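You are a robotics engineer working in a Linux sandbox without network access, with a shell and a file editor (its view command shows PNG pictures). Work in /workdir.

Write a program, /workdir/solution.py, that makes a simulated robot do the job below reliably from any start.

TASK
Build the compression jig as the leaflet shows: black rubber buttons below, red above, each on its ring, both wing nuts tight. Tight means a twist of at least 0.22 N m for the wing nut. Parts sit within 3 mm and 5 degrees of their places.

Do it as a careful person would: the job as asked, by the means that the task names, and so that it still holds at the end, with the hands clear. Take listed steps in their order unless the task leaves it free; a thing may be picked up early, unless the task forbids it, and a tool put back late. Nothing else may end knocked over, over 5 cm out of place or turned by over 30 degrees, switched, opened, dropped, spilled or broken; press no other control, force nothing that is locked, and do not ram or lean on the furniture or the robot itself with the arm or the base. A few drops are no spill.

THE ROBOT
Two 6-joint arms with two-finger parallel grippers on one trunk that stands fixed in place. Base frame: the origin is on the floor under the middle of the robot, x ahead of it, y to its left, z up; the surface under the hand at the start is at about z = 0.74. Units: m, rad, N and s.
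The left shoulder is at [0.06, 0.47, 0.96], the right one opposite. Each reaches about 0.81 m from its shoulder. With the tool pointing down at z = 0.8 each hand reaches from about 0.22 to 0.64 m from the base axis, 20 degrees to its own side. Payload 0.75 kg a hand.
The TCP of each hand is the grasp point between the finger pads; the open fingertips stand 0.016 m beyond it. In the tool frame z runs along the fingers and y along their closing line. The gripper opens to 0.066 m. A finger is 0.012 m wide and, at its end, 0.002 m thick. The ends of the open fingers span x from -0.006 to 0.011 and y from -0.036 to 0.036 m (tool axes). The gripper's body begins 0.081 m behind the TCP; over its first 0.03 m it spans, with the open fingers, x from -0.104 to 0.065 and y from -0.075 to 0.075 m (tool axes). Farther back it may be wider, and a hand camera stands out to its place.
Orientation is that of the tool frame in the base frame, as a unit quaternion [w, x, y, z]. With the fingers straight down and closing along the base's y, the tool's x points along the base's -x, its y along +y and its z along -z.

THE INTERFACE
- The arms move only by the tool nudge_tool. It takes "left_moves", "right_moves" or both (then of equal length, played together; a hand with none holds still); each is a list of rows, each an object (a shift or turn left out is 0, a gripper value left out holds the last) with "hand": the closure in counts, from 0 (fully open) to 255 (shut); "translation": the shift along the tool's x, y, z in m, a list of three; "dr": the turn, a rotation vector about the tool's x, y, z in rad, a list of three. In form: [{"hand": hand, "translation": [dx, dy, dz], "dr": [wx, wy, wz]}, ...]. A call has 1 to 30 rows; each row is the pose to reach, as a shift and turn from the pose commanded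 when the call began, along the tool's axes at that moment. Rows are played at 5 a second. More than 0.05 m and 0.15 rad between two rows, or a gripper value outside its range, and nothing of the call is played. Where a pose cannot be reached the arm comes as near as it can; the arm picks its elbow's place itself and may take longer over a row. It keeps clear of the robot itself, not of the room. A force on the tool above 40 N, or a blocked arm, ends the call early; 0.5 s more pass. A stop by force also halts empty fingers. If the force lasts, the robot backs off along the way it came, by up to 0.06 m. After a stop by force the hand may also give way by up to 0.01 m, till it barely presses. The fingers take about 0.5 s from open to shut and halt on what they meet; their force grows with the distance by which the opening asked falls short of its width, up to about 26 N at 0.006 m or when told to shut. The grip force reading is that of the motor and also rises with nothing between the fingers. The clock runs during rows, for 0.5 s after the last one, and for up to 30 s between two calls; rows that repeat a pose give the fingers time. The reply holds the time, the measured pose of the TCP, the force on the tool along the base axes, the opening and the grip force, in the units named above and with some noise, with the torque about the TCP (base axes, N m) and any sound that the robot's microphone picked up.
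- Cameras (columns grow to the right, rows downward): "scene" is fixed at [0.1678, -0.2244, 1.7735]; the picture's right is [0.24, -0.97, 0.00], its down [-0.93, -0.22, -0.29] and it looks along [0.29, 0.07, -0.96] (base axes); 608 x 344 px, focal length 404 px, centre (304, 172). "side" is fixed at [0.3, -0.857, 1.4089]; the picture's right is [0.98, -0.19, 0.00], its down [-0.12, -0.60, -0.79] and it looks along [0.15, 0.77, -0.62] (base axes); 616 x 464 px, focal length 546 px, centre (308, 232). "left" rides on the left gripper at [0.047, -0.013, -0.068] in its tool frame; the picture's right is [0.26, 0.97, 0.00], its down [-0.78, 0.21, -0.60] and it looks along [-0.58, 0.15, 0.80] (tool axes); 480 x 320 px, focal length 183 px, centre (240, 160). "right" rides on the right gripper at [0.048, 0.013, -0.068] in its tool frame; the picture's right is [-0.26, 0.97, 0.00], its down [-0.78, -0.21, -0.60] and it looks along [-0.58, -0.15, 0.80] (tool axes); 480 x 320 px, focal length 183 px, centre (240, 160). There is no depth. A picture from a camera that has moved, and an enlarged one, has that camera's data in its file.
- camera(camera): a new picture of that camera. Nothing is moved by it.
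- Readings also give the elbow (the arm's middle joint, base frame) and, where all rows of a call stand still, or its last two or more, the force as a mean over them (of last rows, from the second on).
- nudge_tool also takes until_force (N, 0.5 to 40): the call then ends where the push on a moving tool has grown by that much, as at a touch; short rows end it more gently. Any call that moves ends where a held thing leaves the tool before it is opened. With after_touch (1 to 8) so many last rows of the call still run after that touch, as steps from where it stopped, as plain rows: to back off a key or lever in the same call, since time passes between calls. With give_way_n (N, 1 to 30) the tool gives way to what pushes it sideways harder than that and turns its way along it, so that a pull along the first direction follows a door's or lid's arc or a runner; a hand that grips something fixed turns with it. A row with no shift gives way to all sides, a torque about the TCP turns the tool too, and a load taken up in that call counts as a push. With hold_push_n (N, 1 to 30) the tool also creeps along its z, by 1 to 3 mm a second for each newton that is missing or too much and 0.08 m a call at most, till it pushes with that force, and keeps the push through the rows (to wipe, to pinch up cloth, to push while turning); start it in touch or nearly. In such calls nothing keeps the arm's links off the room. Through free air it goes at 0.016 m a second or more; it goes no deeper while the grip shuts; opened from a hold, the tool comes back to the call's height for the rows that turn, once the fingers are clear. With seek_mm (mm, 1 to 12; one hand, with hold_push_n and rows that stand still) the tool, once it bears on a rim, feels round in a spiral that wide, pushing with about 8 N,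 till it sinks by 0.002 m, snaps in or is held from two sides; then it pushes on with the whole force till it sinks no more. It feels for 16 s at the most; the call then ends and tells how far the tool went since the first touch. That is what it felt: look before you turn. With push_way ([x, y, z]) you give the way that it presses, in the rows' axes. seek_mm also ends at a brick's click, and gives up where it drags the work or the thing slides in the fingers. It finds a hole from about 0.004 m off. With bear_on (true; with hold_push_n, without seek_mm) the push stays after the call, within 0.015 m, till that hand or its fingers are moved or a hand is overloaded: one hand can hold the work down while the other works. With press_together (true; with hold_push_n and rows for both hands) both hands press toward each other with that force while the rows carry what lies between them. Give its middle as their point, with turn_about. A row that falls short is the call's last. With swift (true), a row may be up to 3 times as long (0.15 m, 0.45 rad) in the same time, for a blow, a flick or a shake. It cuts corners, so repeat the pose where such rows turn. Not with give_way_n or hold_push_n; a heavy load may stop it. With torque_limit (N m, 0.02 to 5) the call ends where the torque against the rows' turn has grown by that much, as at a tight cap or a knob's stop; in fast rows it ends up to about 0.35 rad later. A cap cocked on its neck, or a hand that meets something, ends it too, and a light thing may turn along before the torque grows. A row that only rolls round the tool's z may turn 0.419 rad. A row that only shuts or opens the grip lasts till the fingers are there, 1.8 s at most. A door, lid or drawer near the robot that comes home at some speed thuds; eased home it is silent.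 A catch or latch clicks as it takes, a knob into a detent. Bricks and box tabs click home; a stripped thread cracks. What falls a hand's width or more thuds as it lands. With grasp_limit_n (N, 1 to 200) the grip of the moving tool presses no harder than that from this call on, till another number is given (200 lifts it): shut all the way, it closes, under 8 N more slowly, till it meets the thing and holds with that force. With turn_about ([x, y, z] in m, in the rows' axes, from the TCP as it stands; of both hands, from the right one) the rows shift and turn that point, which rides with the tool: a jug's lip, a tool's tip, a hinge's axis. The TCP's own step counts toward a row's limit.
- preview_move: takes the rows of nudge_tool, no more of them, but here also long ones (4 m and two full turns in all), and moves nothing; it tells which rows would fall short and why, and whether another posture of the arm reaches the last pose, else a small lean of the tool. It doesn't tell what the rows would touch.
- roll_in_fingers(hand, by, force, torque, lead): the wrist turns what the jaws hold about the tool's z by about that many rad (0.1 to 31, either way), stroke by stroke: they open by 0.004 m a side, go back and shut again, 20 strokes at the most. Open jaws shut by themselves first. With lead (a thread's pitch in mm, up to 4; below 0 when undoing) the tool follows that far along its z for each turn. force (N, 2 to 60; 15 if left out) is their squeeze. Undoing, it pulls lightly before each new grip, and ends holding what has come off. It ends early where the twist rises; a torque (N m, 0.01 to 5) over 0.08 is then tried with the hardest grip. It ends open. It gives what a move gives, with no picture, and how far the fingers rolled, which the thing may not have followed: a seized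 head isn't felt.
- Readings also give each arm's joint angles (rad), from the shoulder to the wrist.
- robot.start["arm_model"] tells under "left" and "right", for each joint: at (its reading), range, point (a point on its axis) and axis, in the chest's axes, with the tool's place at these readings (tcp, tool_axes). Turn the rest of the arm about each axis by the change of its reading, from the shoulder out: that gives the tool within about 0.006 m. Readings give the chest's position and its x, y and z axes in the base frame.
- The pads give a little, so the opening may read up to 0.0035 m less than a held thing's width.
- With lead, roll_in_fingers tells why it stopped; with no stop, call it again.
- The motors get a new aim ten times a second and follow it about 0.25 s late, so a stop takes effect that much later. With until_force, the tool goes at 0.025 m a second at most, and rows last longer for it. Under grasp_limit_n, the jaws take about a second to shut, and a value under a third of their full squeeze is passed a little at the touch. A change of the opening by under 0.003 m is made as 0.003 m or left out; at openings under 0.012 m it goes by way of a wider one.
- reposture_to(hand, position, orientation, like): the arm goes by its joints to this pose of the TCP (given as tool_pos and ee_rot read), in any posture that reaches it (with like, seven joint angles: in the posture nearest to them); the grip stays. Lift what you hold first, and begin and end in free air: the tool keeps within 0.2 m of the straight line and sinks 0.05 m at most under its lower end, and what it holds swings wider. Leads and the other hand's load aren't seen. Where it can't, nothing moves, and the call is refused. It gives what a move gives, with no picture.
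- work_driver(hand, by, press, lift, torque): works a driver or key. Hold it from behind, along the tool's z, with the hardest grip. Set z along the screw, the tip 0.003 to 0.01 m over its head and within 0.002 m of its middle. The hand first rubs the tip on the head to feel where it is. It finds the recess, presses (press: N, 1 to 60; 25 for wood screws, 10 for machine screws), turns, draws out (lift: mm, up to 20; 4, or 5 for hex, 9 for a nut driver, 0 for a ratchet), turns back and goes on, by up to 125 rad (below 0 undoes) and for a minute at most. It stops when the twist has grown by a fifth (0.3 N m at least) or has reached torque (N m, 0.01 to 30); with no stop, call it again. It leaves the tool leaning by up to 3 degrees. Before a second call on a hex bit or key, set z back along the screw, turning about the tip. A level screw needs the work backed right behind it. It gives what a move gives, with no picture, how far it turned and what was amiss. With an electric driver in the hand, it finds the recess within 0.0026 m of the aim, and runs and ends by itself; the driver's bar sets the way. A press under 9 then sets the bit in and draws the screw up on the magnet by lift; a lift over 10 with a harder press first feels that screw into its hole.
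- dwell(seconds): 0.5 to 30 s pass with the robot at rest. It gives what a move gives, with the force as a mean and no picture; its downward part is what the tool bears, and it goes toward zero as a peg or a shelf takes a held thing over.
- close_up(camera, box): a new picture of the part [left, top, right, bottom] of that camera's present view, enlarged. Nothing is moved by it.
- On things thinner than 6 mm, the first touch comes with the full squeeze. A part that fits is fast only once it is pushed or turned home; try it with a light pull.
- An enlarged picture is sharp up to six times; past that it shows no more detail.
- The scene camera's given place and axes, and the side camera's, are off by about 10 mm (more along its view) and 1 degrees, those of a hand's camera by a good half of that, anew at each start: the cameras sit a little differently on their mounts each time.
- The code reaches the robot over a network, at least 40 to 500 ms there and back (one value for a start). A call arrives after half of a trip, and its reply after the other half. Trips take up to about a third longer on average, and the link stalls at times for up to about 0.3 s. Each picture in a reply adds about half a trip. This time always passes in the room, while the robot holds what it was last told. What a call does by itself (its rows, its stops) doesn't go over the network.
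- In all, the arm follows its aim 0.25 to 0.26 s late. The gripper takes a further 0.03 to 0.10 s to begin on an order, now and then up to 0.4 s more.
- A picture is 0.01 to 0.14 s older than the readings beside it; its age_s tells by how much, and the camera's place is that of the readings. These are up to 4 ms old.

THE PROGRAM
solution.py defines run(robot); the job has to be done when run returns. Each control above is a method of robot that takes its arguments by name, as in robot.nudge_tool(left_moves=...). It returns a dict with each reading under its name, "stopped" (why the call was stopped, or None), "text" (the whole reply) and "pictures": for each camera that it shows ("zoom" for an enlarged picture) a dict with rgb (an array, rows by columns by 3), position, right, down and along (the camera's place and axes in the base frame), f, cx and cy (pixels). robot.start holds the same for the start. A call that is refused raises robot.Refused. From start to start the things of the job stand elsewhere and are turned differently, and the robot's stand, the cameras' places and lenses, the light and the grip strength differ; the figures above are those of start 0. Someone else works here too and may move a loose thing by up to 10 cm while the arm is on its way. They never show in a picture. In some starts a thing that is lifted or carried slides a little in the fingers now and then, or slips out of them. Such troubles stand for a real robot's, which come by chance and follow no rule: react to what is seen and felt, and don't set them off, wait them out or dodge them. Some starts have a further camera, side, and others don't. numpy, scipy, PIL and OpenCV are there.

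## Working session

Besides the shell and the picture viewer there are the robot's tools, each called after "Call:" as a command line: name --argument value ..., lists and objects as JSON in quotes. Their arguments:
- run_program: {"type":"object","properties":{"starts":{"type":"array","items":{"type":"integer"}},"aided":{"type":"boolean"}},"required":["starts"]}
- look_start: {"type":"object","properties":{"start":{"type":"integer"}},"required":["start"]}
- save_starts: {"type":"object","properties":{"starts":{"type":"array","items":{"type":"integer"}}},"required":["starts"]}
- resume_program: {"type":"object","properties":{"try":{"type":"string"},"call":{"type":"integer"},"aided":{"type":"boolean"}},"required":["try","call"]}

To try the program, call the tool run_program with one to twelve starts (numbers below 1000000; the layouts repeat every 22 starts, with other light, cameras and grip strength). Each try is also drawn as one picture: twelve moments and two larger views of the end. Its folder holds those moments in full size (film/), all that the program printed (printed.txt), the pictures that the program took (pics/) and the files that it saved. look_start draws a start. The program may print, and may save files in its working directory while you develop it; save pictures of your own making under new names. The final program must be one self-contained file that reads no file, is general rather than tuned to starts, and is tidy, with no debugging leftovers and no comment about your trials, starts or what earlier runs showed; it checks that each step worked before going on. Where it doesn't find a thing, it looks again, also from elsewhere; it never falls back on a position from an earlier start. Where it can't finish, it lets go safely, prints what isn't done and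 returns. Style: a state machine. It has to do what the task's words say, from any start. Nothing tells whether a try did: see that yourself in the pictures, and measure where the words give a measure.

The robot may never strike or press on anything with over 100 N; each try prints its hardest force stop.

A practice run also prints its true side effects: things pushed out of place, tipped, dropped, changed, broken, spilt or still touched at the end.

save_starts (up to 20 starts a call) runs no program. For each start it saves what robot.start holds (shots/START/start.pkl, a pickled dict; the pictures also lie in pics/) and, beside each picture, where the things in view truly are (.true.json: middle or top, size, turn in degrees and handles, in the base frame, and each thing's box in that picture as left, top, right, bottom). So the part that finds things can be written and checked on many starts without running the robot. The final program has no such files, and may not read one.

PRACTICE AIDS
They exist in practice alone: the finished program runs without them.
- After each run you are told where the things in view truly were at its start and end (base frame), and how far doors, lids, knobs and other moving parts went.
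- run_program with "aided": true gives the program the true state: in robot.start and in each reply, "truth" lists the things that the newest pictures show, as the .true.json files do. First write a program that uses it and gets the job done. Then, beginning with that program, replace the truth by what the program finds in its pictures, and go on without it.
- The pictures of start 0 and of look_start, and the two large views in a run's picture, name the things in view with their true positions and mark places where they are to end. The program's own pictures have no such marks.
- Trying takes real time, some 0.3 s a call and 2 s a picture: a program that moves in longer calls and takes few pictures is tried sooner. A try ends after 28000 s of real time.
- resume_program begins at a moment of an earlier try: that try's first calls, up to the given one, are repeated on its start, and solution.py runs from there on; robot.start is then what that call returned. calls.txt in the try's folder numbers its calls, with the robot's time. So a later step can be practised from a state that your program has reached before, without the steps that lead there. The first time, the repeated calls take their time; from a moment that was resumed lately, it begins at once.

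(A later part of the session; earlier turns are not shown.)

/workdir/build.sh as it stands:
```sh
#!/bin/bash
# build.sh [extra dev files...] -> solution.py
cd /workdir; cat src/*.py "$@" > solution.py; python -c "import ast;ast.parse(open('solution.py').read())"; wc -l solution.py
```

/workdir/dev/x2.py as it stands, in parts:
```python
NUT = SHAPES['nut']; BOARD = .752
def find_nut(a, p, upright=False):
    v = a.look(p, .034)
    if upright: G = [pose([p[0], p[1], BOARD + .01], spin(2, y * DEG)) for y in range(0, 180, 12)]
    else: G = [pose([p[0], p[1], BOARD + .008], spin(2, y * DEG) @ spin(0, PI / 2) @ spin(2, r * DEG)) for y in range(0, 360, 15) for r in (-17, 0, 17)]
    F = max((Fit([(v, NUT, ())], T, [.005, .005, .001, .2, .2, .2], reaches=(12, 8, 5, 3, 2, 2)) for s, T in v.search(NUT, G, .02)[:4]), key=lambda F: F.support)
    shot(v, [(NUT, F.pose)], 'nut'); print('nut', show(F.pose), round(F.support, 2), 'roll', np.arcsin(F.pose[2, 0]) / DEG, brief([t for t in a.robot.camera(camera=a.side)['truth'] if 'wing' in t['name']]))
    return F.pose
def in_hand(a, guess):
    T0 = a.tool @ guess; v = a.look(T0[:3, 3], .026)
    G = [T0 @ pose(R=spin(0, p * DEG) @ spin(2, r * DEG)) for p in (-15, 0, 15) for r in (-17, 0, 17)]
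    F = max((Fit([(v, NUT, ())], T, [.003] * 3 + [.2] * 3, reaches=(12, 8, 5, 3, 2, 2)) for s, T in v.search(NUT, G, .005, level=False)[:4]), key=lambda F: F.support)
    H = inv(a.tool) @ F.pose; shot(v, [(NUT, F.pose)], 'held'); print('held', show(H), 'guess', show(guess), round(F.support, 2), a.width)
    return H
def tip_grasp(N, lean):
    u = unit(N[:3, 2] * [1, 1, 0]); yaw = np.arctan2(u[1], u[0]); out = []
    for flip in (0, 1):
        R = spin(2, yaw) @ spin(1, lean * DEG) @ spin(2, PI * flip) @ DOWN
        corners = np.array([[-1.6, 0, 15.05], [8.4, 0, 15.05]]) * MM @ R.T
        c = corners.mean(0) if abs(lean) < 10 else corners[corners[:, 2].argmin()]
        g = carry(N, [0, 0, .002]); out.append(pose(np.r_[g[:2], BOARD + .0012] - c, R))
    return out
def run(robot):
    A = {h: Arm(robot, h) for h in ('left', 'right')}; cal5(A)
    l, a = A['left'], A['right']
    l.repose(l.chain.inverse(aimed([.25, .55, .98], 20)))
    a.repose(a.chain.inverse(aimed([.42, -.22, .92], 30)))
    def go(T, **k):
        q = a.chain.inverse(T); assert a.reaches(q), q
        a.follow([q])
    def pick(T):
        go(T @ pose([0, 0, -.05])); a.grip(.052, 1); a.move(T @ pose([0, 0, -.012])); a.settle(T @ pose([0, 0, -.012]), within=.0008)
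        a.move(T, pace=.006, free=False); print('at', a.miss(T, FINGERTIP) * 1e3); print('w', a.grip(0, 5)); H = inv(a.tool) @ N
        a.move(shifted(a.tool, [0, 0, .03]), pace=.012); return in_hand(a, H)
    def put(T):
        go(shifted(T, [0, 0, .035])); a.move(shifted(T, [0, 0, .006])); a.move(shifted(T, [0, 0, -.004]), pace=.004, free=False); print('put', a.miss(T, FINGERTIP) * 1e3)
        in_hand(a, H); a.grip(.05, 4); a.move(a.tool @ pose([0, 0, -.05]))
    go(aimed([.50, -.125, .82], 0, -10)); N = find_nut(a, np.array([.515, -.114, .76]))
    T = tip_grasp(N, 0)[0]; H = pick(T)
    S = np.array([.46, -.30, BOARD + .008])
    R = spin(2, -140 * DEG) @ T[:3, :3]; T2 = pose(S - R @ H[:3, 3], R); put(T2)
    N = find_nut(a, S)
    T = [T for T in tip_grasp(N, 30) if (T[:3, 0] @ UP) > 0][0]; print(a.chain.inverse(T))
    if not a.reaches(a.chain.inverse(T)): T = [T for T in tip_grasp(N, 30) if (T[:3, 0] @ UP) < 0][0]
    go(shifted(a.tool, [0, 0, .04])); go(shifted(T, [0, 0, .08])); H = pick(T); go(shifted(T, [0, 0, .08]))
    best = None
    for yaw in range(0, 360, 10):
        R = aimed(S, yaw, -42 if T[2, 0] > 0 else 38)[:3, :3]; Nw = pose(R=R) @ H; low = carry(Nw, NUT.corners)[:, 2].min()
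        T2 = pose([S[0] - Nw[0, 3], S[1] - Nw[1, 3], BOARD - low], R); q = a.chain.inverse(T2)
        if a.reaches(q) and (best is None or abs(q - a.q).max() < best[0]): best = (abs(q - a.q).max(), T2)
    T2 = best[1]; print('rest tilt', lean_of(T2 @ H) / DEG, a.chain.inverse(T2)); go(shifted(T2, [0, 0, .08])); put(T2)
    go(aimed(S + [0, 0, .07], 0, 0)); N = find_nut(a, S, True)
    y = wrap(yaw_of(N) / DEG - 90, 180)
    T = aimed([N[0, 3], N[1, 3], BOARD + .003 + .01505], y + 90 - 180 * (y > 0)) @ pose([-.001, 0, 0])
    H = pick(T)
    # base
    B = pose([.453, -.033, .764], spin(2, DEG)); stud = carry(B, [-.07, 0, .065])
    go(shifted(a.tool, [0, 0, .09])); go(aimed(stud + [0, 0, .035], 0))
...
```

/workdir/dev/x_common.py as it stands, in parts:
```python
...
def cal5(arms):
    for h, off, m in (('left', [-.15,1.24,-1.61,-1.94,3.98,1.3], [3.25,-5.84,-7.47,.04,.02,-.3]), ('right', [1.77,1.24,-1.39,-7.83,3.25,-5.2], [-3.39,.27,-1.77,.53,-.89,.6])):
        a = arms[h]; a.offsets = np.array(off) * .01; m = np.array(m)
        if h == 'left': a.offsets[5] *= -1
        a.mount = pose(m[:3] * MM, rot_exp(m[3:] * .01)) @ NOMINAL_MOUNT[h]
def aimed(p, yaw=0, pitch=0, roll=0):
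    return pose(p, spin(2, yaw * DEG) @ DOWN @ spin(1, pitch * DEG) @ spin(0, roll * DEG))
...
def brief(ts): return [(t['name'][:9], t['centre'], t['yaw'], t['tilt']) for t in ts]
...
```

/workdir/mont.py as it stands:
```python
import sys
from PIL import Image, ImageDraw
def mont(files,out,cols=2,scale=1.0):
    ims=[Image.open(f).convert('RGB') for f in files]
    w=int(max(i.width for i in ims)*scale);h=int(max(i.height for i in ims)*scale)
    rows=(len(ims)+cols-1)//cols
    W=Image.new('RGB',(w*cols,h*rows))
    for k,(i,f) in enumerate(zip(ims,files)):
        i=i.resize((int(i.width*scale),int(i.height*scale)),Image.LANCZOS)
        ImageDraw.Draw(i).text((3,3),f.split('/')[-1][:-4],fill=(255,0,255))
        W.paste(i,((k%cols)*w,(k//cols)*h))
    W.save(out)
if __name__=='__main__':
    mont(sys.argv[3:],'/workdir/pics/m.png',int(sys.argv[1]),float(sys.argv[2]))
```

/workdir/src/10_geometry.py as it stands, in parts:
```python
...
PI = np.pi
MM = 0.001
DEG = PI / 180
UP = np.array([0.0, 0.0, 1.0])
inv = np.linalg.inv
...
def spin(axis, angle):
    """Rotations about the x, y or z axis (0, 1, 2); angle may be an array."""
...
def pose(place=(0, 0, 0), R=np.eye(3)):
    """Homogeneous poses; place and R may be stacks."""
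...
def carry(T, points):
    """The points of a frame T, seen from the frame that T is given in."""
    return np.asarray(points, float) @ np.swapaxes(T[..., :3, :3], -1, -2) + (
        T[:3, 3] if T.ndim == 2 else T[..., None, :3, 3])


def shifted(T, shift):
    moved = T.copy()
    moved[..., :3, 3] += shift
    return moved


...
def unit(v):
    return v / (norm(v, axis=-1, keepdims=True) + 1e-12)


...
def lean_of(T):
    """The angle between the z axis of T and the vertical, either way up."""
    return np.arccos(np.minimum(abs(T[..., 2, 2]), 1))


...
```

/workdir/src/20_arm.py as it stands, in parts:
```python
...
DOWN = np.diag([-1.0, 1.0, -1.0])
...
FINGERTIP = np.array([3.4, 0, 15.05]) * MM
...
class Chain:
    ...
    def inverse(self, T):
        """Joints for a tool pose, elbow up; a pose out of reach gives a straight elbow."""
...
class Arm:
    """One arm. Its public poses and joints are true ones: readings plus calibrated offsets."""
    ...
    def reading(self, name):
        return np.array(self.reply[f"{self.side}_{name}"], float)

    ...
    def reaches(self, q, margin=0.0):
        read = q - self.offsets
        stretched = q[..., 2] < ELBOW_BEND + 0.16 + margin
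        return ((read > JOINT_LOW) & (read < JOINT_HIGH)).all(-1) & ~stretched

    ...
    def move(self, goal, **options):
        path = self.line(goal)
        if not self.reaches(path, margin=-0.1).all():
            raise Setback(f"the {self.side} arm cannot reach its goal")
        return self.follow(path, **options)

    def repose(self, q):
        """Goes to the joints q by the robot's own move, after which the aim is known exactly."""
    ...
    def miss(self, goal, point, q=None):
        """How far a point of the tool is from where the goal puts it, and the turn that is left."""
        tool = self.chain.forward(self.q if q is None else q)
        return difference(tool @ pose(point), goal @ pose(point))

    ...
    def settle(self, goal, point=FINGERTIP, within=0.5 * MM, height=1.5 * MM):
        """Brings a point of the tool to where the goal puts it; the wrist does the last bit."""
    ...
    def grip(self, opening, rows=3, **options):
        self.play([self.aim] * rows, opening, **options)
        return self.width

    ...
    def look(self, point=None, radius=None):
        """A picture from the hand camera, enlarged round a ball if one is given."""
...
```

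Call:
run_program --starts '[5]' --aided true

```text
start 5: the program crashed; ended at 31 s after 18 calls; force stops 0; side effects: jig nut0 is still touched; picture: runs/009_start5/film.png
truly, at the start (base frame, m): compression jig base middle [0.453, -0.033, 0.79], turned 1.0 degrees; brass spacer middle [0.343, 0.097, 0.757], turned -71.0 degrees; brass spacer middle [0.432, 0.251, 0.757], turned -111.0 degrees; black rubber button middle [0.479, -0.179, 0.758], turned -113.0 degrees; black rubber button middle [0.624, -0.068, 0.758], turned -144.0 degrees; black rubber button middle [0.356, -0.243, 0.758], turned -164.0 degrees; pressure plate middle [0.515, 0.14, 0.766], turned -90.0 degrees; brass spacer middle [0.436, 0.108, 0.757], turned -23.0 degrees; brass spacer middle [0.391, 0.243, 0.757], turned 17.0 degrees; red rubber button middle [0.382, -0.17, 0.758], turned -105.0 degrees; red rubber button middle [0.548, -0.449, 0.753], turned -72.0 degrees; red rubber button middle [0.368, -0.376, 0.758], turned 100.0 degrees; pressure plate middle [0.6, 0.14, 0.766], turned -90.0 degrees; thick washer middle [0.58, -0.25, 0.762], turned -90.0 degrees; thick washer middle [0.58, -0.31, 0.762], turned -90.0 degrees; wing nut middle [0.515, -0.114, 0.76], turned 82.0 degrees
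truly, at the end (base frame, m): compression jig base middle [0.453, -0.033, 0.79], turned 1.0 degrees; brass spacer middle [0.343, 0.097, 0.757], turned -71.0 degrees; brass spacer middle [0.432, 0.251, 0.757], turned -111.0 degrees; black rubber button middle [0.479, -0.179, 0.758], turned -113.0 degrees; black rubber button middle [0.624, -0.068, 0.758], turned -144.0 degrees; black rubber button middle [0.356, -0.243, 0.758], turned -164.0 degrees; pressure plate middle [0.515, 0.14, 0.766], turned -90.0 degrees; brass spacer middle [0.436, 0.108, 0.757], turned -23.0 degrees; brass spacer middle [0.391, 0.243, 0.757], turned 17.0 degrees; red rubber button middle [0.382, -0.17, 0.758], turned -105.0 degrees; red rubber button middle [0.548, -0.449, 0.753], turned -72.0 degrees; red rubber button middle [0.368, -0.376, 0.758], turned 100.0 degrees; pressure plate middle [0.6, 0.14, 0.766], turned -90.0 degrees; thick washer middle [0.58, -0.25, 0.762], turned -90.0 degrees; thick washer middle [0.58, -0.31, 0.762], turned -90.0 degrees; wing nut middle [0.515, -0.113, 0.785], turned 82.0 degrees
nut [ 512.86 -118.13  761.2 ] z[ 0.99 -0.15  0.05] yaw 81.6 0.75 roll -0.2177423905293395 [('wing nut', [0.515, -0.114, 0.76], 82.0, 90)]
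at [-0.47  0.78  0.01  3.01 -0.6  -0.82]
w 0.0385
held [ 5.45 -0.05  6.82] z[-1.    0.02 -0.03] yaw 88.6 guess [ 5.32 -1.46  6.96] z[-1.    0.   -0.05] yaw 90.0 0.75 0.0385
Traceback (most recent call last):
  File "solution.py", line 715, in run
    R = spin(2, -140 * DEG) @ T[:3, :3]; T2 = pose(S - R @ H[:3, 3], R); put(T2)
                                                                         ~~~^^^^
  File "solution.py", line 710, in put
    go(shifted(T, [0, 0, .035])); a.move(shifted(T, [0, 0, .006])); a.move(shifted(T, [0, 0, -.004]), pace=.004, free=False); print('put', a.miss(T, FINGERTIP) * 1e3)
    ~~^^^^^^^^^^^^^^^^^^^^^^^^^^
  File "solution.py", line 703, in go
    q = a.chain.inverse(T); assert a.reaches(q), q
                                   ~~~~~~~~~^^^
AssertionError: [0.4  0.51 1.75 0.   0.88 2.99]
```

```bash
cd /workdir; sed -i 's/spin(2, -140 \* DEG)/spin(2, -115 * DEG)/' dev/x2.py; ./build.sh dev/x_common.py dev/x2.py
```

```text
736 solution.py
```

Call:
run_program --starts '[5]' --aided true

```text
start 5: the program ran to its end; ended at 115 s after 57 calls; force stops 0; side effects: none; picture: runs/010_start5/film.png
truly, at the start (base frame, m): compression jig base middle [0.453, -0.033, 0.79], turned 1.0 degrees; brass spacer middle [0.343, 0.097, 0.757], turned -71.0 degrees; brass spacer middle [0.432, 0.251, 0.757], turned -111.0 degrees; black rubber button middle [0.479, -0.179, 0.758], turned -113.0 degrees; black rubber button middle [0.624, -0.068, 0.758], turned -144.0 degrees; black rubber button middle [0.356, -0.243, 0.758], turned -164.0 degrees; pressure plate middle [0.515, 0.14, 0.766], turned -90.0 degrees; brass spacer middle [0.436, 0.108, 0.757], turned -23.0 degrees; brass spacer middle [0.391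, 0.243, 0.757], turned 17.0 degrees; red rubber button middle [0.382, -0.17, 0.758], turned -105.0 degrees; red rubber button middle [0.548, -0.449, 0.753], turned -72.0 degrees; red rubber button middle [0.368, -0.376, 0.758], turned 100.0 degrees; pressure plate middle [0.6, 0.14, 0.766], turned -90.0 degrees; thick washer middle [0.58, -0.25, 0.762], turned -90.0 degrees; thick washer middle [0.58, -0.31, 0.762], turned -90.0 degrees; wing nut middle [0.515, -0.114, 0.76], turned 82.0 degrees
truly, at the end (base frame, m): compression jig base middle [0.453, -0.033, 0.79], turned 1.0 degrees; brass spacer middle [0.343, 0.097, 0.757], turned -71.0 degrees; brass spacer middle [0.432, 0.251, 0.757], turned -111.0 degrees; black rubber button middle [0.479, -0.179, 0.758], turned -113.0 degrees; black rubber button middle [0.624, -0.068, 0.758], turned -144.0 degrees; black rubber button middle [0.356, -0.243, 0.758], turned -164.0 degrees; pressure plate middle [0.515, 0.14, 0.766], turned -90.0 degrees; brass spacer middle [0.436, 0.108, 0.757], turned -23.0 degrees; brass spacer middle [0.391, 0.243, 0.757], turned 17.0 degrees; red rubber button middle [0.382, -0.17, 0.758], turned -105.0 degrees; red rubber button middle [0.548, -0.449, 0.753], turned -72.0 degrees; red rubber button middle [0.368, -0.376, 0.758], turned 100.0 degrees; pressure plate middle [0.6, 0.14, 0.766], turned -90.0 degrees; thick washer middle [0.58, -0.25, 0.762], turned -90.0 degrees; thick washer middle [0.58, -0.31, 0.762], turned -90.0 degrees; wing nut middle [0.466, -0.234, 0.76], turned -92.0 degrees
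nut [ 512.86 -118.13  761.2 ] z[ 0.99 -0.15  0.05] yaw 81.6 0.75 roll -0.2177423905293395 [('wing nut', [0.515, -0.114, 0.76], 82.0, 90)]
at [-0.16 -0.23  0.42  0.44  0.71 -3.34]
w 0.0118
held [ 6.05 -2.95  8.11] z[-0.94  0.05 -0.32] yaw 80.2 guess [ 5.83 -0.22  9.32] z[-1.    0.   -0.05] yaw 89.9 0.41 0.0118
put [-0.6   0.68 -1.07 -0.55  1.87 -3.3 ]
held [ 2.17 -0.61  9.23] z[-0.77  0.05 -0.63] yaw 88.5 guess [ 6.05 -2.95  8.11] z[-0.94  0.05 -0.32] yaw 80.2 0.41 0.0116
nut [ 462.43 -273.09  760.26] z[ 0.55  0.83 -0.04] yaw 145.6 0.34 roll 17.42047044973694 [('wing nut', [0.467, -0.259, 0.759], -176.0, 124)]
[ 0.56  0.96  1.1  -0.21  1.56 -0.37]
at [-0.59 -0.77  0.28 -1.44  2.9   3.2 ]
w 0.0282
held [-1.02 -4.9   8.03] z[-0.91  0.29 -0.29] yaw 69.2 guess [ 1.09  0.22 10.6 ] z[-0.88 -0.   -0.47] yaw 81.7 0.76 0.0
rest tilt 34.4076605516685 [ 0.08  0.64  1.9   1.05  0.87 -2.31]
put [  3.16   0.68  -0.31   6.19 -18.54   1.25]
held [-3.18 -6.84  6.05] z[-0.94  0.35 -0.04] yaw 69.8 guess [-1.02 -4.9   8.03] z[-0.91  0.29 -0.29] yaw 69.2 0.0 0.0
nut [ 470.96 -287.68  762.  ] z[ 0. -0.  1.] yaw 72.0 0.0 roll -6.963916238060848e-17 [('wing nut', [0.466, -0.234, 0.76], -92.0, 90)]
at [-1.71 -0.58 -1.13  0.22  1.45 -2.25]
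w 0.0
held [-3.88  6.63 -4.51] z[ 0.27 -0.5  -0.82] yaw 162.6 guess [ 0.45 -0.59  7.19] z[-0. -0. -1.] yaw 179.9 0.74 0.0
held [-5.37  6.04 -1.2 ] z[ 0.29 -0.48 -0.83] yaw 162.7 guess [-3.88  6.63 -4.51] z[ 0.27 -0.5  -0.82] yaw 162.6 0.79 0.0
base [449.8  -35.94 766.23] z[0. 0. 1.] yaw 1.2 0.802547770700637
DONE
```

```bash
cd /workdir; ls runs/010_start5/ runs/009_start5; python mont.py 3 0.9 runs/009_start5/s002*.png runs/010_start5/s001*.png runs/010_start5/s002*.png runs/010_start5/s003*.png runs/010_start5/s004*.png runs/010_start5/s005*.png; cat runs/010_start5/calls.txt | head -20
```

```text
runs/009_start5:
calls.txt
film
film.png
pics
printed.txt
s001_nut.pkl
s001_nut.png
s002_held.pkl
s002_held.png
solution.py

runs/010_start5/:
calls.txt
film
film.png
pics
printed.txt
s001_nut.pkl
s001_nut.png
s002_held.pkl
s002_held.png
s003_held.pkl
s003_held.png
s004_nut.pkl
s004_nut.png
s005_held.pkl
s005_held.png
s006_held.pkl
s006_held.png
s007_nut.pkl
s007_nut.png
s008_held.pkl
s008_held.png
s009_held.pkl
s009_held.png
s010_base.pkl
s010_base.png
solution.py
1 2.2 s reposture_to
2 4.0 s reposture_to
3 6.8 s nudge_tool
4 7.3 s close_up
5 8.1 s camera
6 10.4 s nudge_tool
7 11.7 s nudge_tool
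8 13.7 s nudge_tool
9 15.4 s nudge_tool
10 17.5 s nudge_tool
11 19.6 s nudge_tool
12 21.9 s nudge_tool
13 22.4 s close_up
14 28.1 s nudge_tool
15 30.0 s nudge_tool
16 32.1 s nudge_tool
17 32.5 s close_up
18 34.7 s nudge_tool
19 36.8 s nudge_tool
20 37.3 s close_up
```

View /workdir/pics/m.png

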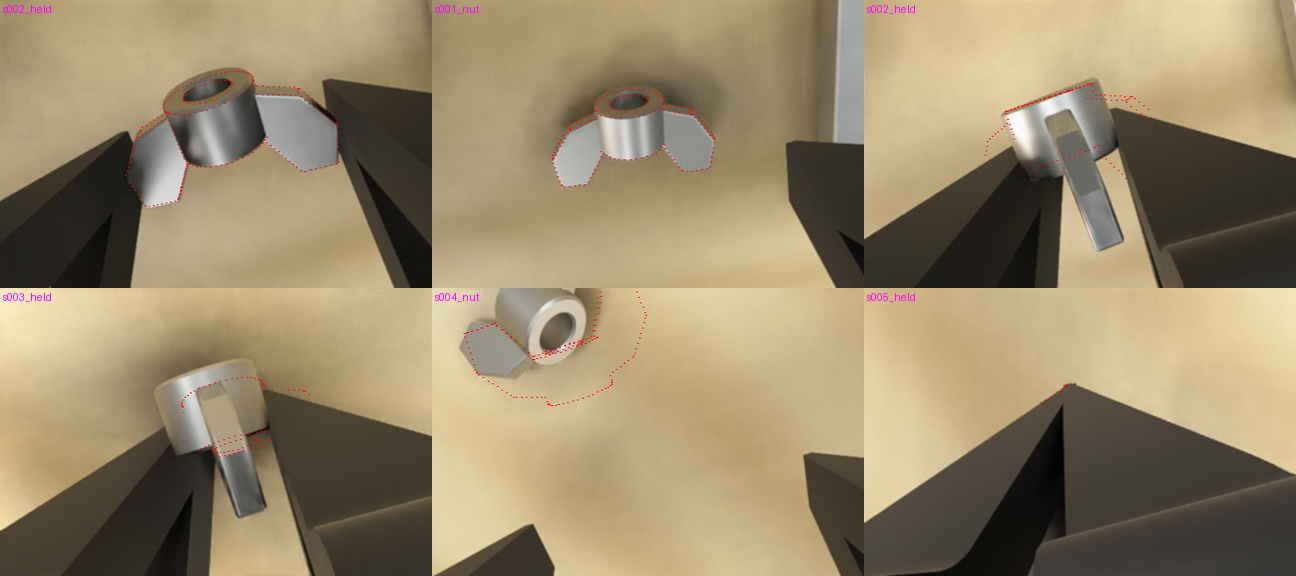

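```bash
cd /workdir; python - <<'E'
s=open('dev/x2.py').read()
head=s[:s.index('def tip_grasp')].replace('BOARD = .752','BOARD = .7535').replace("v = a.look(p, .034)","v = a.look(p, .042)").replace("NUT, G, .02)","NUT, G, .03)")
head=head.replace(", brief([t for t in a.robot.camera(camera=a.side)['truth'] if 'wing' in t['name']]))",", a.reply['time'])")
open('dev/x_nut.py','w').write(head+'''
def tip_grasp(N, lean, flip=0, follow=1.0, gap=.0005):
    u = unit(N[:3, 2] * [1, 1, 0]); yaw = np.arctan2(u[1], u[0])
    span = N[:3, 0] * np.sign(N[:3, 0] @ np.cross(UP, u))
    R = spin(2, yaw) @ spin(0, follow * np.arcsin(span[2])) @ spin(1, lean * DEG) @ spin(2, PI * flip) @ DOWN
    g = carry(N, [0, 0, .002]); x = 3.4 + 5 * np.clip(-R[2, 0] / .4, -1, 1)
    c = R @ np.array([x, 0, 15.05]) * MM; up = unit(np.cross(u, R[:, 1])); up *= np.sign(up[2])
    T = pose(g - c, R)
    low = carry(T, np.array([[x, y, 15.05] for x in (-1.6, 8.4) for y in (-24, 24)]) * MM)[:, 2].min()
    return shifted(T, up * (BOARD + gap - low) / up[2])
''')
open('dev/x3.py','w').write('''
def run(robot):
    A = {h: Arm(robot, h) for h in ('left', 'right')}; cal5(A)
    l, a = A['left'], A['right']
    l.repose(l.chain.inverse(aimed([.25, .55, .98], 20)))
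    a.repose(a.chain.inverse(aimed([.42, -.22, .92], 30)))
    def go(T, **k):
        q = a.chain.inverse(T); assert a.reaches(q), q
        a.follow([q])
    def pick(T, N, force):
        go(T @ pose([0, 0, -.04])); a.grip(.048, 1); a.move(T @ pose([0, 0, -.014])); a.settle(T @ pose([0, 0, -.014]), within=.0008)
        a.move(T, pace=.006, free=False); print('at', a.miss(T, FINGERTIP) * 1e3); in_hand(a, inv(a.tool) @ N); t = a.reply['time']
        print('w', a.grip(0, 1, grasp_limit_n=force), a.reply['time'] - t, a.reading('finger_force')); H = in_hand(a, inv(a.tool) @ N)
        a.move(shifted(a.tool, [0, 0, .03]), pace=.012); H = in_hand(a, H); a.grip(0, 20); return in_hand(a, H)
    def put(R, H, S):
        Nw = pose(R=R) @ H; low = carry(Nw, NUT.corners)[:, 2].min()
        T = pose([S[0] - Nw[0, 3], S[1] - Nw[1, 3], BOARD - low], R)
        go(shifted(T, [0, 0, .035])); a.move(shifted(T, [0, 0, .006])); a.move(shifted(T, [0, 0, -.002]), pace=.004, free=False); print('put', a.miss(T, FINGERTIP) * 1e3)
        in_hand(a, H); a.grip(.044, 2); a.grip(.052, 1); a.move(a.tool @ pose([0, 0, -.045]))
    go(aimed([.50, -.125, .82], 0, -10)); N = find_nut(a, np.array([.515, -.114, .76]))
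    S = np.array([.46, -.30, BOARD + .008])
    for k, (force, follow, roll) in enumerate(((5, 1, 14), (5, 1, 14), (5, 0, -14), (10, 0, 14), (3, 0, 0), (5, 1, 0))):
        print('--- trial', k, force, follow)
        T = tip_grasp(N, 0, 0, follow); H = pick(T, N, force)
        if a.width < .03: print('lost'); break
        put(spin(2, 20 * DEG) @ spin(0, roll * DEG) @ DOWN, H, S)
        for i in range(3): N = find_nut(a, S); a.grip(.052, 2)
''')
E
./build.sh dev/x_common.py dev/x_nut.py dev/x3.py
```

```text
725 solution.py
```

Call:
run_program --starts '[5]' --aided true

```text
start 5: the program ran to its end; ended at 77 s after 45 calls; force stops 0; side effects: none; picture: runs/011_start5/film.png
truly, at the start (base frame, m): compression jig base middle [0.453, -0.033, 0.79], turned 1.0 degrees; brass spacer middle [0.343, 0.097, 0.757], turned -71.0 degrees; brass spacer middle [0.432, 0.251, 0.757], turned -111.0 degrees; black rubber button middle [0.479, -0.179, 0.758], turned -113.0 degrees; black rubber button middle [0.624, -0.068, 0.758], turned -144.0 degrees; black rubber button middle [0.356, -0.243, 0.758], turned -164.0 degrees; pressure plate middle [0.515, 0.14, 0.766], turned -90.0 degrees; brass spacer middle [0.436, 0.108, 0.757], turned -23.0 degrees; brass spacer middle [0.391, 0.243, 0.757], turned 17.0 degrees; red rubber button middle [0.382, -0.17, 0.758], turned -105.0 degrees; red rubber button middle [0.548, -0.449, 0.753], turned -72.0 degrees; red rubber button middle [0.368, -0.376, 0.758], turned 100.0 degrees; pressure plate middle [0.6, 0.14, 0.766], turned -90.0 degrees; thick washer middle [0.58, -0.25, 0.762], turned -90.0 degrees; thick washer middle [0.58, -0.31, 0.762], turned -90.0 degrees; wing nut middle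 [0.515, -0.114, 0.76], turned 82.0 degrees
truly, at the end (base frame, m): compression jig base middle [0.453, -0.033, 0.79], turned 1.0 degrees; brass spacer middle [0.343, 0.097, 0.757], turned -71.0 degrees; brass spacer middle [0.432, 0.251, 0.757], turned -111.0 degrees; black rubber button middle [0.479, -0.179, 0.758], turned -113.0 degrees; black rubber button middle [0.624, -0.068, 0.758], turned -144.0 degrees; black rubber button middle [0.356, -0.243, 0.758], turned -164.0 degrees; pressure plate middle [0.515, 0.14, 0.766], turned -90.0 degrees; brass spacer middle [0.436, 0.108, 0.757], turned -23.0 degrees; brass spacer middle [0.391, 0.243, 0.757], turned 17.0 degrees; red rubber button middle [0.382, -0.17, 0.758], turned -105.0 degrees; red rubber button middle [0.548, -0.449, 0.753], turned -72.0 degrees; red rubber button middle [0.368, -0.376, 0.758], turned 100.0 degrees; pressure plate middle [0.6, 0.14, 0.766], turned -90.0 degrees; thick washer middle [0.58, -0.25, 0.762], turned -90.0 degrees; thick washer middle [0.58, -0.31, 0.762], turned -90.0 degrees; wing nut middle [0.469, -0.283, 0.759], turned 138.0 degrees
nut [ 512.48 -117.92  761.59] z[ 0.99 -0.15  0.05] yaw 81.5 0.8 roll -0.42820761274560176 6.8
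--- trial 0 5 1
at [-1.78 -0.69 -0.79  0.24  2.64  3.64]
held [3.63 0.62 7.01] z[-1.    0.01 -0.04] yaw 89.3 guess [3.75 0.94 6.84] z[-1.   -0.   -0.05] yaw 90.2 0.72 0.048
w 0.0394 2.3999999999999986 4.4
held [ 4.1  -0.02  8.42] z[-1.    0.01 -0.04] yaw 89.4 guess [4.13 0.47 8.86] z[-1.   -0.   -0.05] yaw 90.2 0.74 0.0394
held [ 4.11 -0.03  8.44] z[-1.    0.01 -0.04] yaw 89.4 guess [ 4.1  -0.02  8.42] z[-1.    0.01 -0.04] yaw 89.4 0.75 0.0394
held [ 4.14 -0.02  8.36] z[-1.    0.01 -0.04] yaw 89.4 guess [ 4.11 -0.03  8.44] z[-1.    0.01 -0.04] yaw 89.4 0.76 0.0394
put [ 1.07  1.18  2.19  4.09 -2.69  5.09]
held [ 4.09 -0.03  8.54] z[-1.    0.01 -0.03] yaw 89.4 guess [ 4.14 -0.02  8.36] z[-1.    0.01 -0.04] yaw 89.4 0.73 0.0394
nut [ 461.35 -298.54  760.69] z[0.92 0.39 0.06] yaw 113.9 0.82 roll 18.408886241604296 50.1
nut [ 461.62 -298.47  760.09] z[0.92 0.38 0.06] yaw 113.3 0.83 roll 16.705828526522676 52.2
nut [ 461.47 -298.56  760.85] z[0.92 0.39 0.06] yaw 114.0 0.81 roll 18.540859392140963 54.3
--- trial 1 5 1
at [ 0.39 -0.62  0.18  0.97  3.56  1.82]
held [ 6.22  0.48 16.37] z[-1.    0.01 -0.04] yaw 89.2 guess [ 5.51  0.59 16.27] z[-1.    0.02 -0.06] yaw 88.9 0.72 0.048
w 0.0223 3.5999999999999943 6.4
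held [ 8.18  5.3  16.2 ] z[-1.    0.02 -0.07] yaw 90.8 guess [ 6.06 -0.23 16.53] z[-1.    0.02 -0.06] yaw 88.8 0.47 0.0223
held [ 9.86  5.31 15.91] z[-0.91  0.21 -0.35] yaw 98.7 guess [ 8.18  5.3  16.2 ] z[-1.    0.02 -0.07] yaw 90.8 0.26 0.0
held [ 7.52 -0.29 17.68] z[-0.9   0.24 -0.35] yaw 118.2 guess [ 9.86  5.31 15.91] z[-0.91  0.21 -0.35] yaw 98.7 0.29 0.0
lost
```

```bash
cd /workdir; cat > dev/x3.py <<'E'
def run(robot):
    A = {h: Arm(robot, h) for h in ('left', 'right')}; cal5(A)
    l, a = A['left'], A['right']
    l.repose(l.chain.inverse(aimed([.25, .55, .98], 20)))
    a.repose(a.chain.inverse(aimed([.42, -.22, .92], 30)))
    def go(T, **k):
        q = a.chain.inverse(T); assert a.reaches(q), q
        a.follow([q])
    def pick(T, N, force):
        go(shifted(T, [0, 0, .04])); a.grip(.048, 1); a.move(shifted(T, [0, 0, .016])); a.settle(shifted(T, [0, 0, .016]), within=.0008)
        a.move(shifted(T, [0, 0, -.006]), pace=.007, free=False); print('at', a.miss(T, FINGERTIP) * 1e3)
        print('w', a.grip(0, 1, grasp_limit_n=force), a.reading('finger_force')); H = inv(a.tool) @ N
        a.move(shifted(a.tool, [0, 0, .03]), pace=.012); H = in_hand(a, H); a.grip(0, 10); return in_hand(a, H)
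    def put(R, H, S, press=.002):
        Nw = pose(R=R) @ H; low = carry(Nw, NUT.corners)[:, 2].min()
        T = pose([S[0] - Nw[0, 3], S[1] - Nw[1, 3], BOARD - low], R); print('tilt', lean_of(Nw) / DEG)
        go(shifted(a.tool, [0, 0, .02])); go(shifted(T, [0, 0, .05])); a.move(shifted(T, [0, 0, .006])); a.move(shifted(T, [0, 0, -press]), pace=.004, free=False); print('put', a.miss(T, FINGERTIP) * 1e3)
        in_hand(a, H); a.grip(.044, 2); a.grip(.052, 1); a.move(shifted(a.tool, [0, 0, .04]))
    go(aimed([.50, -.125, .82], 0, -10)); N = find_nut(a, np.array([.515, -.114, .76]))
    S = np.array([.46, -.30, BOARD + .008])
    for k, (force, lean, roll) in enumerate(((5, 0, 14), (5, 0, 0), (5, 0, -14), (8, 0, 14), (5, 28, 14), (4, 28, 0))):
        print('--- trial', k, force, lean)
        T = tip_grasp(N, lean, 0, 0, 0); H = pick(T, N, force)
        if a.width < .03:
            print('lost'); a.grip(.05); go(aimed(S + [0, 0, .07], 20)); N = find_nut(a, S); continue
        if k == 5: break
        own = np.arcsin((H[:3, 0] * np.sign(H[1, 0])) @ (spin(1, -lean * DEG) @ [0, 0, -1]))
        put(spin(2, 20 * DEG) @ spin(0, roll * DEG - own) @ spin(1, lean * DEG) @ DOWN, H, S)
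        for i in range(2): N = find_nut(a, S); a.grip(.052, 2)
    S = np.array([.50, -.30, BOARD + .008])
    put(aimed(S, -20, -40)[:3, :3], H, S, .005)
    go(aimed(S + [0, 0, .07], 20, 0)); N = find_nut(a, S, True)
E
./build.sh dev/x_common.py dev/x_nut.py dev/x3.py
```

```text
730 solution.py
```

Call:
run_program --starts '[5]' --aided true

```text
start 5: the program ran to its end; ended at 242 s after 140 calls; force stops 0; side effects: none; picture: runs/012_start5/film.png
truly, at the start (base frame, m): compression jig base middle [0.453, -0.033, 0.79], turned 1.0 degrees; brass spacer middle [0.343, 0.097, 0.757], turned -71.0 degrees; brass spacer middle [0.432, 0.251, 0.757], turned -111.0 degrees; black rubber button middle [0.479, -0.179, 0.758], turned -113.0 degrees; black rubber button middle [0.624, -0.068, 0.758], turned -144.0 degrees; black rubber button middle [0.356, -0.243, 0.758], turned -164.0 degrees; pressure plate middle [0.515, 0.14, 0.766], turned -90.0 degrees; brass spacer middle [0.436, 0.108, 0.757], turned -23.0 degrees; brass spacer middle [0.391, 0.243, 0.757], turned 17.0 degrees; red rubber button middle [0.382, -0.17, 0.758], turned -105.0 degrees; red rubber button middle [0.548, -0.449, 0.753], turned -72.0 degrees; red rubber button middle [0.368, -0.376, 0.758], turned 100.0 degrees; pressure plate middle [0.6, 0.14, 0.766], turned -90.0 degrees; thick washer middle [0.58, -0.25, 0.762], turned -90.0 degrees; thick washer middle [0.58, -0.31, 0.762], turned -90.0 degrees; wing nut middle [0.515, -0.114, 0.76], turned 82.0 degrees
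truly, at the end (base frame, m): compression jig base middle [0.453, -0.033, 0.79], turned 1.0 degrees; brass spacer middle [0.343, 0.097, 0.757], turned -71.0 degrees; brass spacer middle [0.432, 0.251, 0.757], turned -111.0 degrees; black rubber button middle [0.479, -0.179, 0.758], turned -113.0 degrees; black rubber button middle [0.624, -0.068, 0.758], turned -144.0 degrees; black rubber button middle [0.356, -0.243, 0.758], turned -164.0 degrees; pressure plate middle [0.515, 0.14, 0.766], turned -90.0 degrees; brass spacer middle [0.436, 0.108, 0.757], turned -23.0 degrees; brass spacer middle [0.391, 0.243, 0.757], turned 17.0 degrees; red rubber button middle [0.382, -0.17, 0.758], turned -104.0 degrees; red rubber button middle [0.548, -0.449, 0.753], turned -73.0 degrees; red rubber button middle [0.368, -0.376, 0.758], turned 100.0 degrees; pressure plate middle [0.6, 0.14, 0.766], turned -90.0 degrees; thick washer middle [0.58, -0.25, 0.762], turned -90.0 degrees; thick washer middle [0.58, -0.31, 0.762], turned -90.0 degrees; wing nut middle [0.497, -0.294, 0.762], turned 143.0 degrees
08  0.53] yaw 95.4 guess [ 6.4  -1.71  8.12] z[-1.   -0.    0.03] yaw 90.4 0.78 0.0391
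held [3.4  0.   8.36] z[-0.84 -0.08  0.53] yaw 95.5 guess [3.39 0.   8.42] z[-0.85 -0.08  0.53] yaw 95.4 0.8 0.0391
tilt 60.31327643174279
put [ 0.37  1.53  0.17  0.15 -1.22  3.09]
held [ 3.35 -0.05  8.44] z[-0.84 -0.07  0.53] yaw 95.3 guess [3.4  0.   8.36] z[-0.84 -0.08  0.53] yaw 95.5 0.76 0.0391
nut [ 458.05 -303.24  762.17] z[0.95 0.3  0.03] yaw 108.2 0.83 roll 18.81023286700453 122.7
nut [ 458.1  -303.11  762.2 ] z[0.95 0.3  0.03] yaw 108.1 0.82 roll 18.9280299755574 124.9
--- trial 3 8 0
at [-0.92 -0.27 -1.25  1.54  3.55 -4.16]
w 0.0374 8.3
held [6.19 0.41 6.65] z[-1.    0.08  0.03] yaw 85.7 guess [ 6.3  -2.6   5.12] z[-1.   -0.   -0.03] yaw 89.5 0.72 0.0374
held [5.82 0.37 6.43] z[-1.    0.08 -0.02] yaw 85.0 guess [6.19 0.41 6.65] z[-1.    0.08  0.03] yaw 85.7 0.71 0.0374
tilt 89.00032870550703
put [ 0.75  0.21  0.89  2.76 -2.51 -5.59]
held [5.88 0.35 6.26] z[-1.    0.08 -0.03] yaw 85.1 guess [5.82 0.37 6.43] z[-1.    0.08 -0.02] yaw 85.0 0.7 0.0374
nut [ 461.3  -300.28  761.79] z[0.92 0.4  0.05] yaw 114.5 0.8 roll 18.65543588136797 156.9
nut [ 461.13 -300.42  761.84] z[0.91 0.4  0.05] yaw 114.6 0.79 roll 18.860021618904593 159.0
--- trial 4 5 28
at [ 0.76  0.26 -1.2  -1.25  0.96  3.54]
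w 0.0384 6.0
held [5.68 0.02 8.69] z[-0.87  0.04 -0.48] yaw 78.1 guess [ 6.08 -2.75  8.13] z[-0.86 -0.   -0.51] yaw 80.5 0.8 0.0384
held [5.67 0.02 8.69] z[-0.87  0.03 -0.48] yaw 78.2 guess [5.68 0.02 8.69] z[-0.87  0.04 -0.48] yaw 78.1 0.78 0.0384
tilt 89.2502602480902
put [ 0.25  0.27  1.82  1.7  -1.77  2.63]
held [5.78 0.11 8.37] z[-0.87  0.03 -0.49] yaw 78.2 guess [5.67 0.02 8.69] z[-0.87  0.03 -0.48] yaw 78.2 0.75 0.0383
nut [ 460.35 -300.93  761.79] z[0.92 0.38 0.  ] yaw 112.7 0.91 roll 19.167621084926413 194.0
nut [ 460.36 -300.89  762.14] z[0.92 0.38 0.  ] yaw 112.5 0.87 roll 19.50439463914148 196.2
--- trial 5 4 28
at [ 0.54 -0.15 -1.64  0.64  4.41  5.9 ]
w 0.0389 3.9
held [5.27 0.04 8.1 ] z[-0.86  0.02 -0.51] yaw 79.0 guess [ 5.53 -2.84  7.08] z[-0.88 -0.   -0.48] yaw 80.8 0.78 0.0388
held [5.17 0.04 8.44] z[-0.87  0.02 -0.5 ] yaw 79.4 guess [5.27 0.04 8.1 ] z[-0.86  0.02 -0.51] yaw 79.0 0.75 0.0388
tilt 20.008027295017243
put [-0.63 -0.06 -5.49 -2.61  4.05  0.73]
held [3.06 0.33 6.89] z[-0.88  0.07 -0.47] yaw 66.8 guess [5.17 0.04 8.44] z[-0.87  0.02 -0.5 ] yaw 79.4 0.45 0.018
nut [ 494.09 -298.94  763.16] z[0.01 0.   1.  ] yaw 142.7 0.79 roll 0.20857726644773342 240.8
```

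```bash
cd /workdir; sed 's/ guess .*\] yaw [-0-9.]*//' runs/012_start5/printed.txt | head -60
```

```text
nut [ 512.19 -117.82  761.48] z[ 0.99 -0.15  0.05] yaw 81.6 0.81 roll -0.20995259551128986 6.8
--- trial 0 5 0
at [ 0.73  1.17 -0.58  8.02 -6.78 -2.49]
w 0.0372 4.5
held [ 5.62 -0.45  5.86] z[-1.   -0.   -0.04] yaw 90.9 0.72 0.0372
held [ 5.62 -0.47  5.89] z[-1.   -0.   -0.04] yaw 91.0 0.73 0.0372
tilt 88.45814007772147
put [ 0.59  0.98  9.47 20.36  6.87 -2.82]
held [ 5.48 -0.44  6.32] z[-1.   -0.   -0.04] yaw 90.7 0.69 0.037
nut [ 469.17 -294.25  761.34] z[0.73 0.68 0.08] yaw 133.1 0.46 roll 2.703375927821831 46.6
nut [ 467.24 -292.31  761.21] z[0.85 0.53 0.05] yaw 121.3 0.48 roll -15.468176938806899 48.7
--- trial 1 5 0
at [-1.09  0.65 -1.29 -3.13  1.52  4.93]
w 0.0394 4.3
held [2.55 0.35 6.28] z[-0.96  0.05  0.26] yaw 89.4 0.3 0.0394
held [ 2.43 -0.13  7.86] z[-0.84  0.09  0.53] yaw 84.3 0.82 0.0394
tilt 57.96002866896159
put [-1.74  0.03 -0.41 -0.16  7.02  1.76]
held [ 2.54 -0.05  7.59] z[-0.84  0.09  0.53] yaw 84.5 0.76 0.0394
nut [ 456.67 -301.36  761.76] z[0.85 0.53 0.04] yaw 122.6 0.38 roll 17.457706144720454 82.9
nut [ 456.71 -300.97  759.51] z[ 0.85  0.53 -0.03] yaw 121.8 0.38 roll 7.372524750201439 85.0
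--- trial 2 5 0
at [-0.32  0.77 -1.12  0.68 -1.46  2.42]
w 0.0391 7.1
held [3.39 0.   8.42] z[-0.85 -0.08  0.53] yaw 95.4 0.78 0.0391
held [3.4  0.   8.36] z[-0.84 -0.08  0.53] yaw 95.5 0.8 0.0391
tilt 60.31327643174279
put [ 0.37  1.53  0.17  0.15 -1.22  3.09]
held [ 3.35 -0.05  8.44] z[-0.84 -0.07  0.53] yaw 95.3 0.76 0.0391
nut [ 458.05 -303.24  762.17] z[0.95 0.3  0.03] yaw 108.2 0.83 roll 18.81023286700453 122.7
nut [ 458.1  -303.11  762.2 ] z[0.95 0.3  0.03] yaw 108.1 0.82 roll 18.9280299755574 124.9
--- trial 3 8 0
at [-0.92 -0.27 -1.25  1.54  3.55 -4.16]
w 0.0374 8.3
held [6.19 0.41 6.65] z[-1.    0.08  0.03] yaw 85.7 0.72 0.0374
held [5.82 0.37 6.43] z[-1.    0.08 -0.02] yaw 85.0 0.71 0.0374
tilt 89.00032870550703
put [ 0.75  0.21  0.89  2.76 -2.51 -5.59]
held [5.88 0.35 6.26] z[-1.    0.08 -0.03] yaw 85.1 0.7 0.0374
nut [ 461.3  -300.28  761.79] z[0.92 0.4  0.05] yaw 114.5 0.8 roll 18.65543588136797 156.9
nut [ 461.13 -300.42  761.84] z[0.91 0.4  0.05] yaw 114.6 0.79 roll 18.860021618904593 159.0
--- trial 4 5 28
at [ 0.76  0.26 -1.2  -1.25  0.96  3.54]
w 0.0384 6.0
held [5.68 0.02 8.69] z[-0.87  0.04 -0.48] yaw 78.1 0.8 0.0384
held [5.67 0.02 8.69] z[-0.87  0.03 -0.48] yaw 78.2 0.78 0.0384
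tilt 89.2502602480902
put [ 0.25  0.27  1.82  1.7  -1.77  2.63]
held [5.78 0.11 8.37] z[-0.87  0.03 -0.49] yaw 78.2 0.75 0.0383
nut [ 460.35 -300.93  761.79] z[0.92 0.38 0.  ] yaw 112.7 0.91 roll 19.167621084926413 194.0
nut [ 460.36 -300.89  762.14] z[0.92 0.38 0.  ] yaw 112.5 0.87 roll 19.50439463914148 196.2
--- trial 5 4 28
at [ 0.54 -0.15 -1.64  0.64  4.41  5.9 ]
w 0.0389 3.9
held [5.27 0.04 8.1 ] z[-0.86  0.02 -0.51] yaw 79.0 0.78 0.0388
held [5.17 0.04 8.44] z[-0.87  0.02 -0.5 ] yaw 79.4 0.75 0.0388
tilt 20.008027295017243
put [-0.63 -0.06 -5.49 -2.61  4.05  0.73]
held [3.06 0.33 6.89] z[-0.88  0.07 -0.47] yaw 66.8 0.45 0.018
nut [ 494.09 -298.94  763.16] z[0.01 0.   1.  ] yaw 142.7 0.79 roll 0.20857726644773342 240.8
```

```bash
cd /workdir; ls runs/012_start5/*.png | xargs -n1 basename | tr '\n' ' '; R=runs/012_start5; python mont.py 4 0.7 $R/s003*.png $R/s004*.png $R/s005*.png $R/s007*.png $R/s010*.png $R/s028*.png $R/s029*.png $R/s030*.png
```

```text
film.png s001_nut.png s002_held.png s003_held.png s004_held.png s005_nut.png s006_nut.png s007_held.png s008_held.png s009_held.png s010_nut.png s011_nut.png s012_held.png s013_held.png s014_held.png s015_nut.png s016_nut.png s017_held.png s018_held.png s019_held.png s020_nut.png s021_nut.png s022_held.png s023_held.png s024_held.png s025_nut.png s026_nut.png s027_held.png s028_held.png s029_held.png s030_nut.png 
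```

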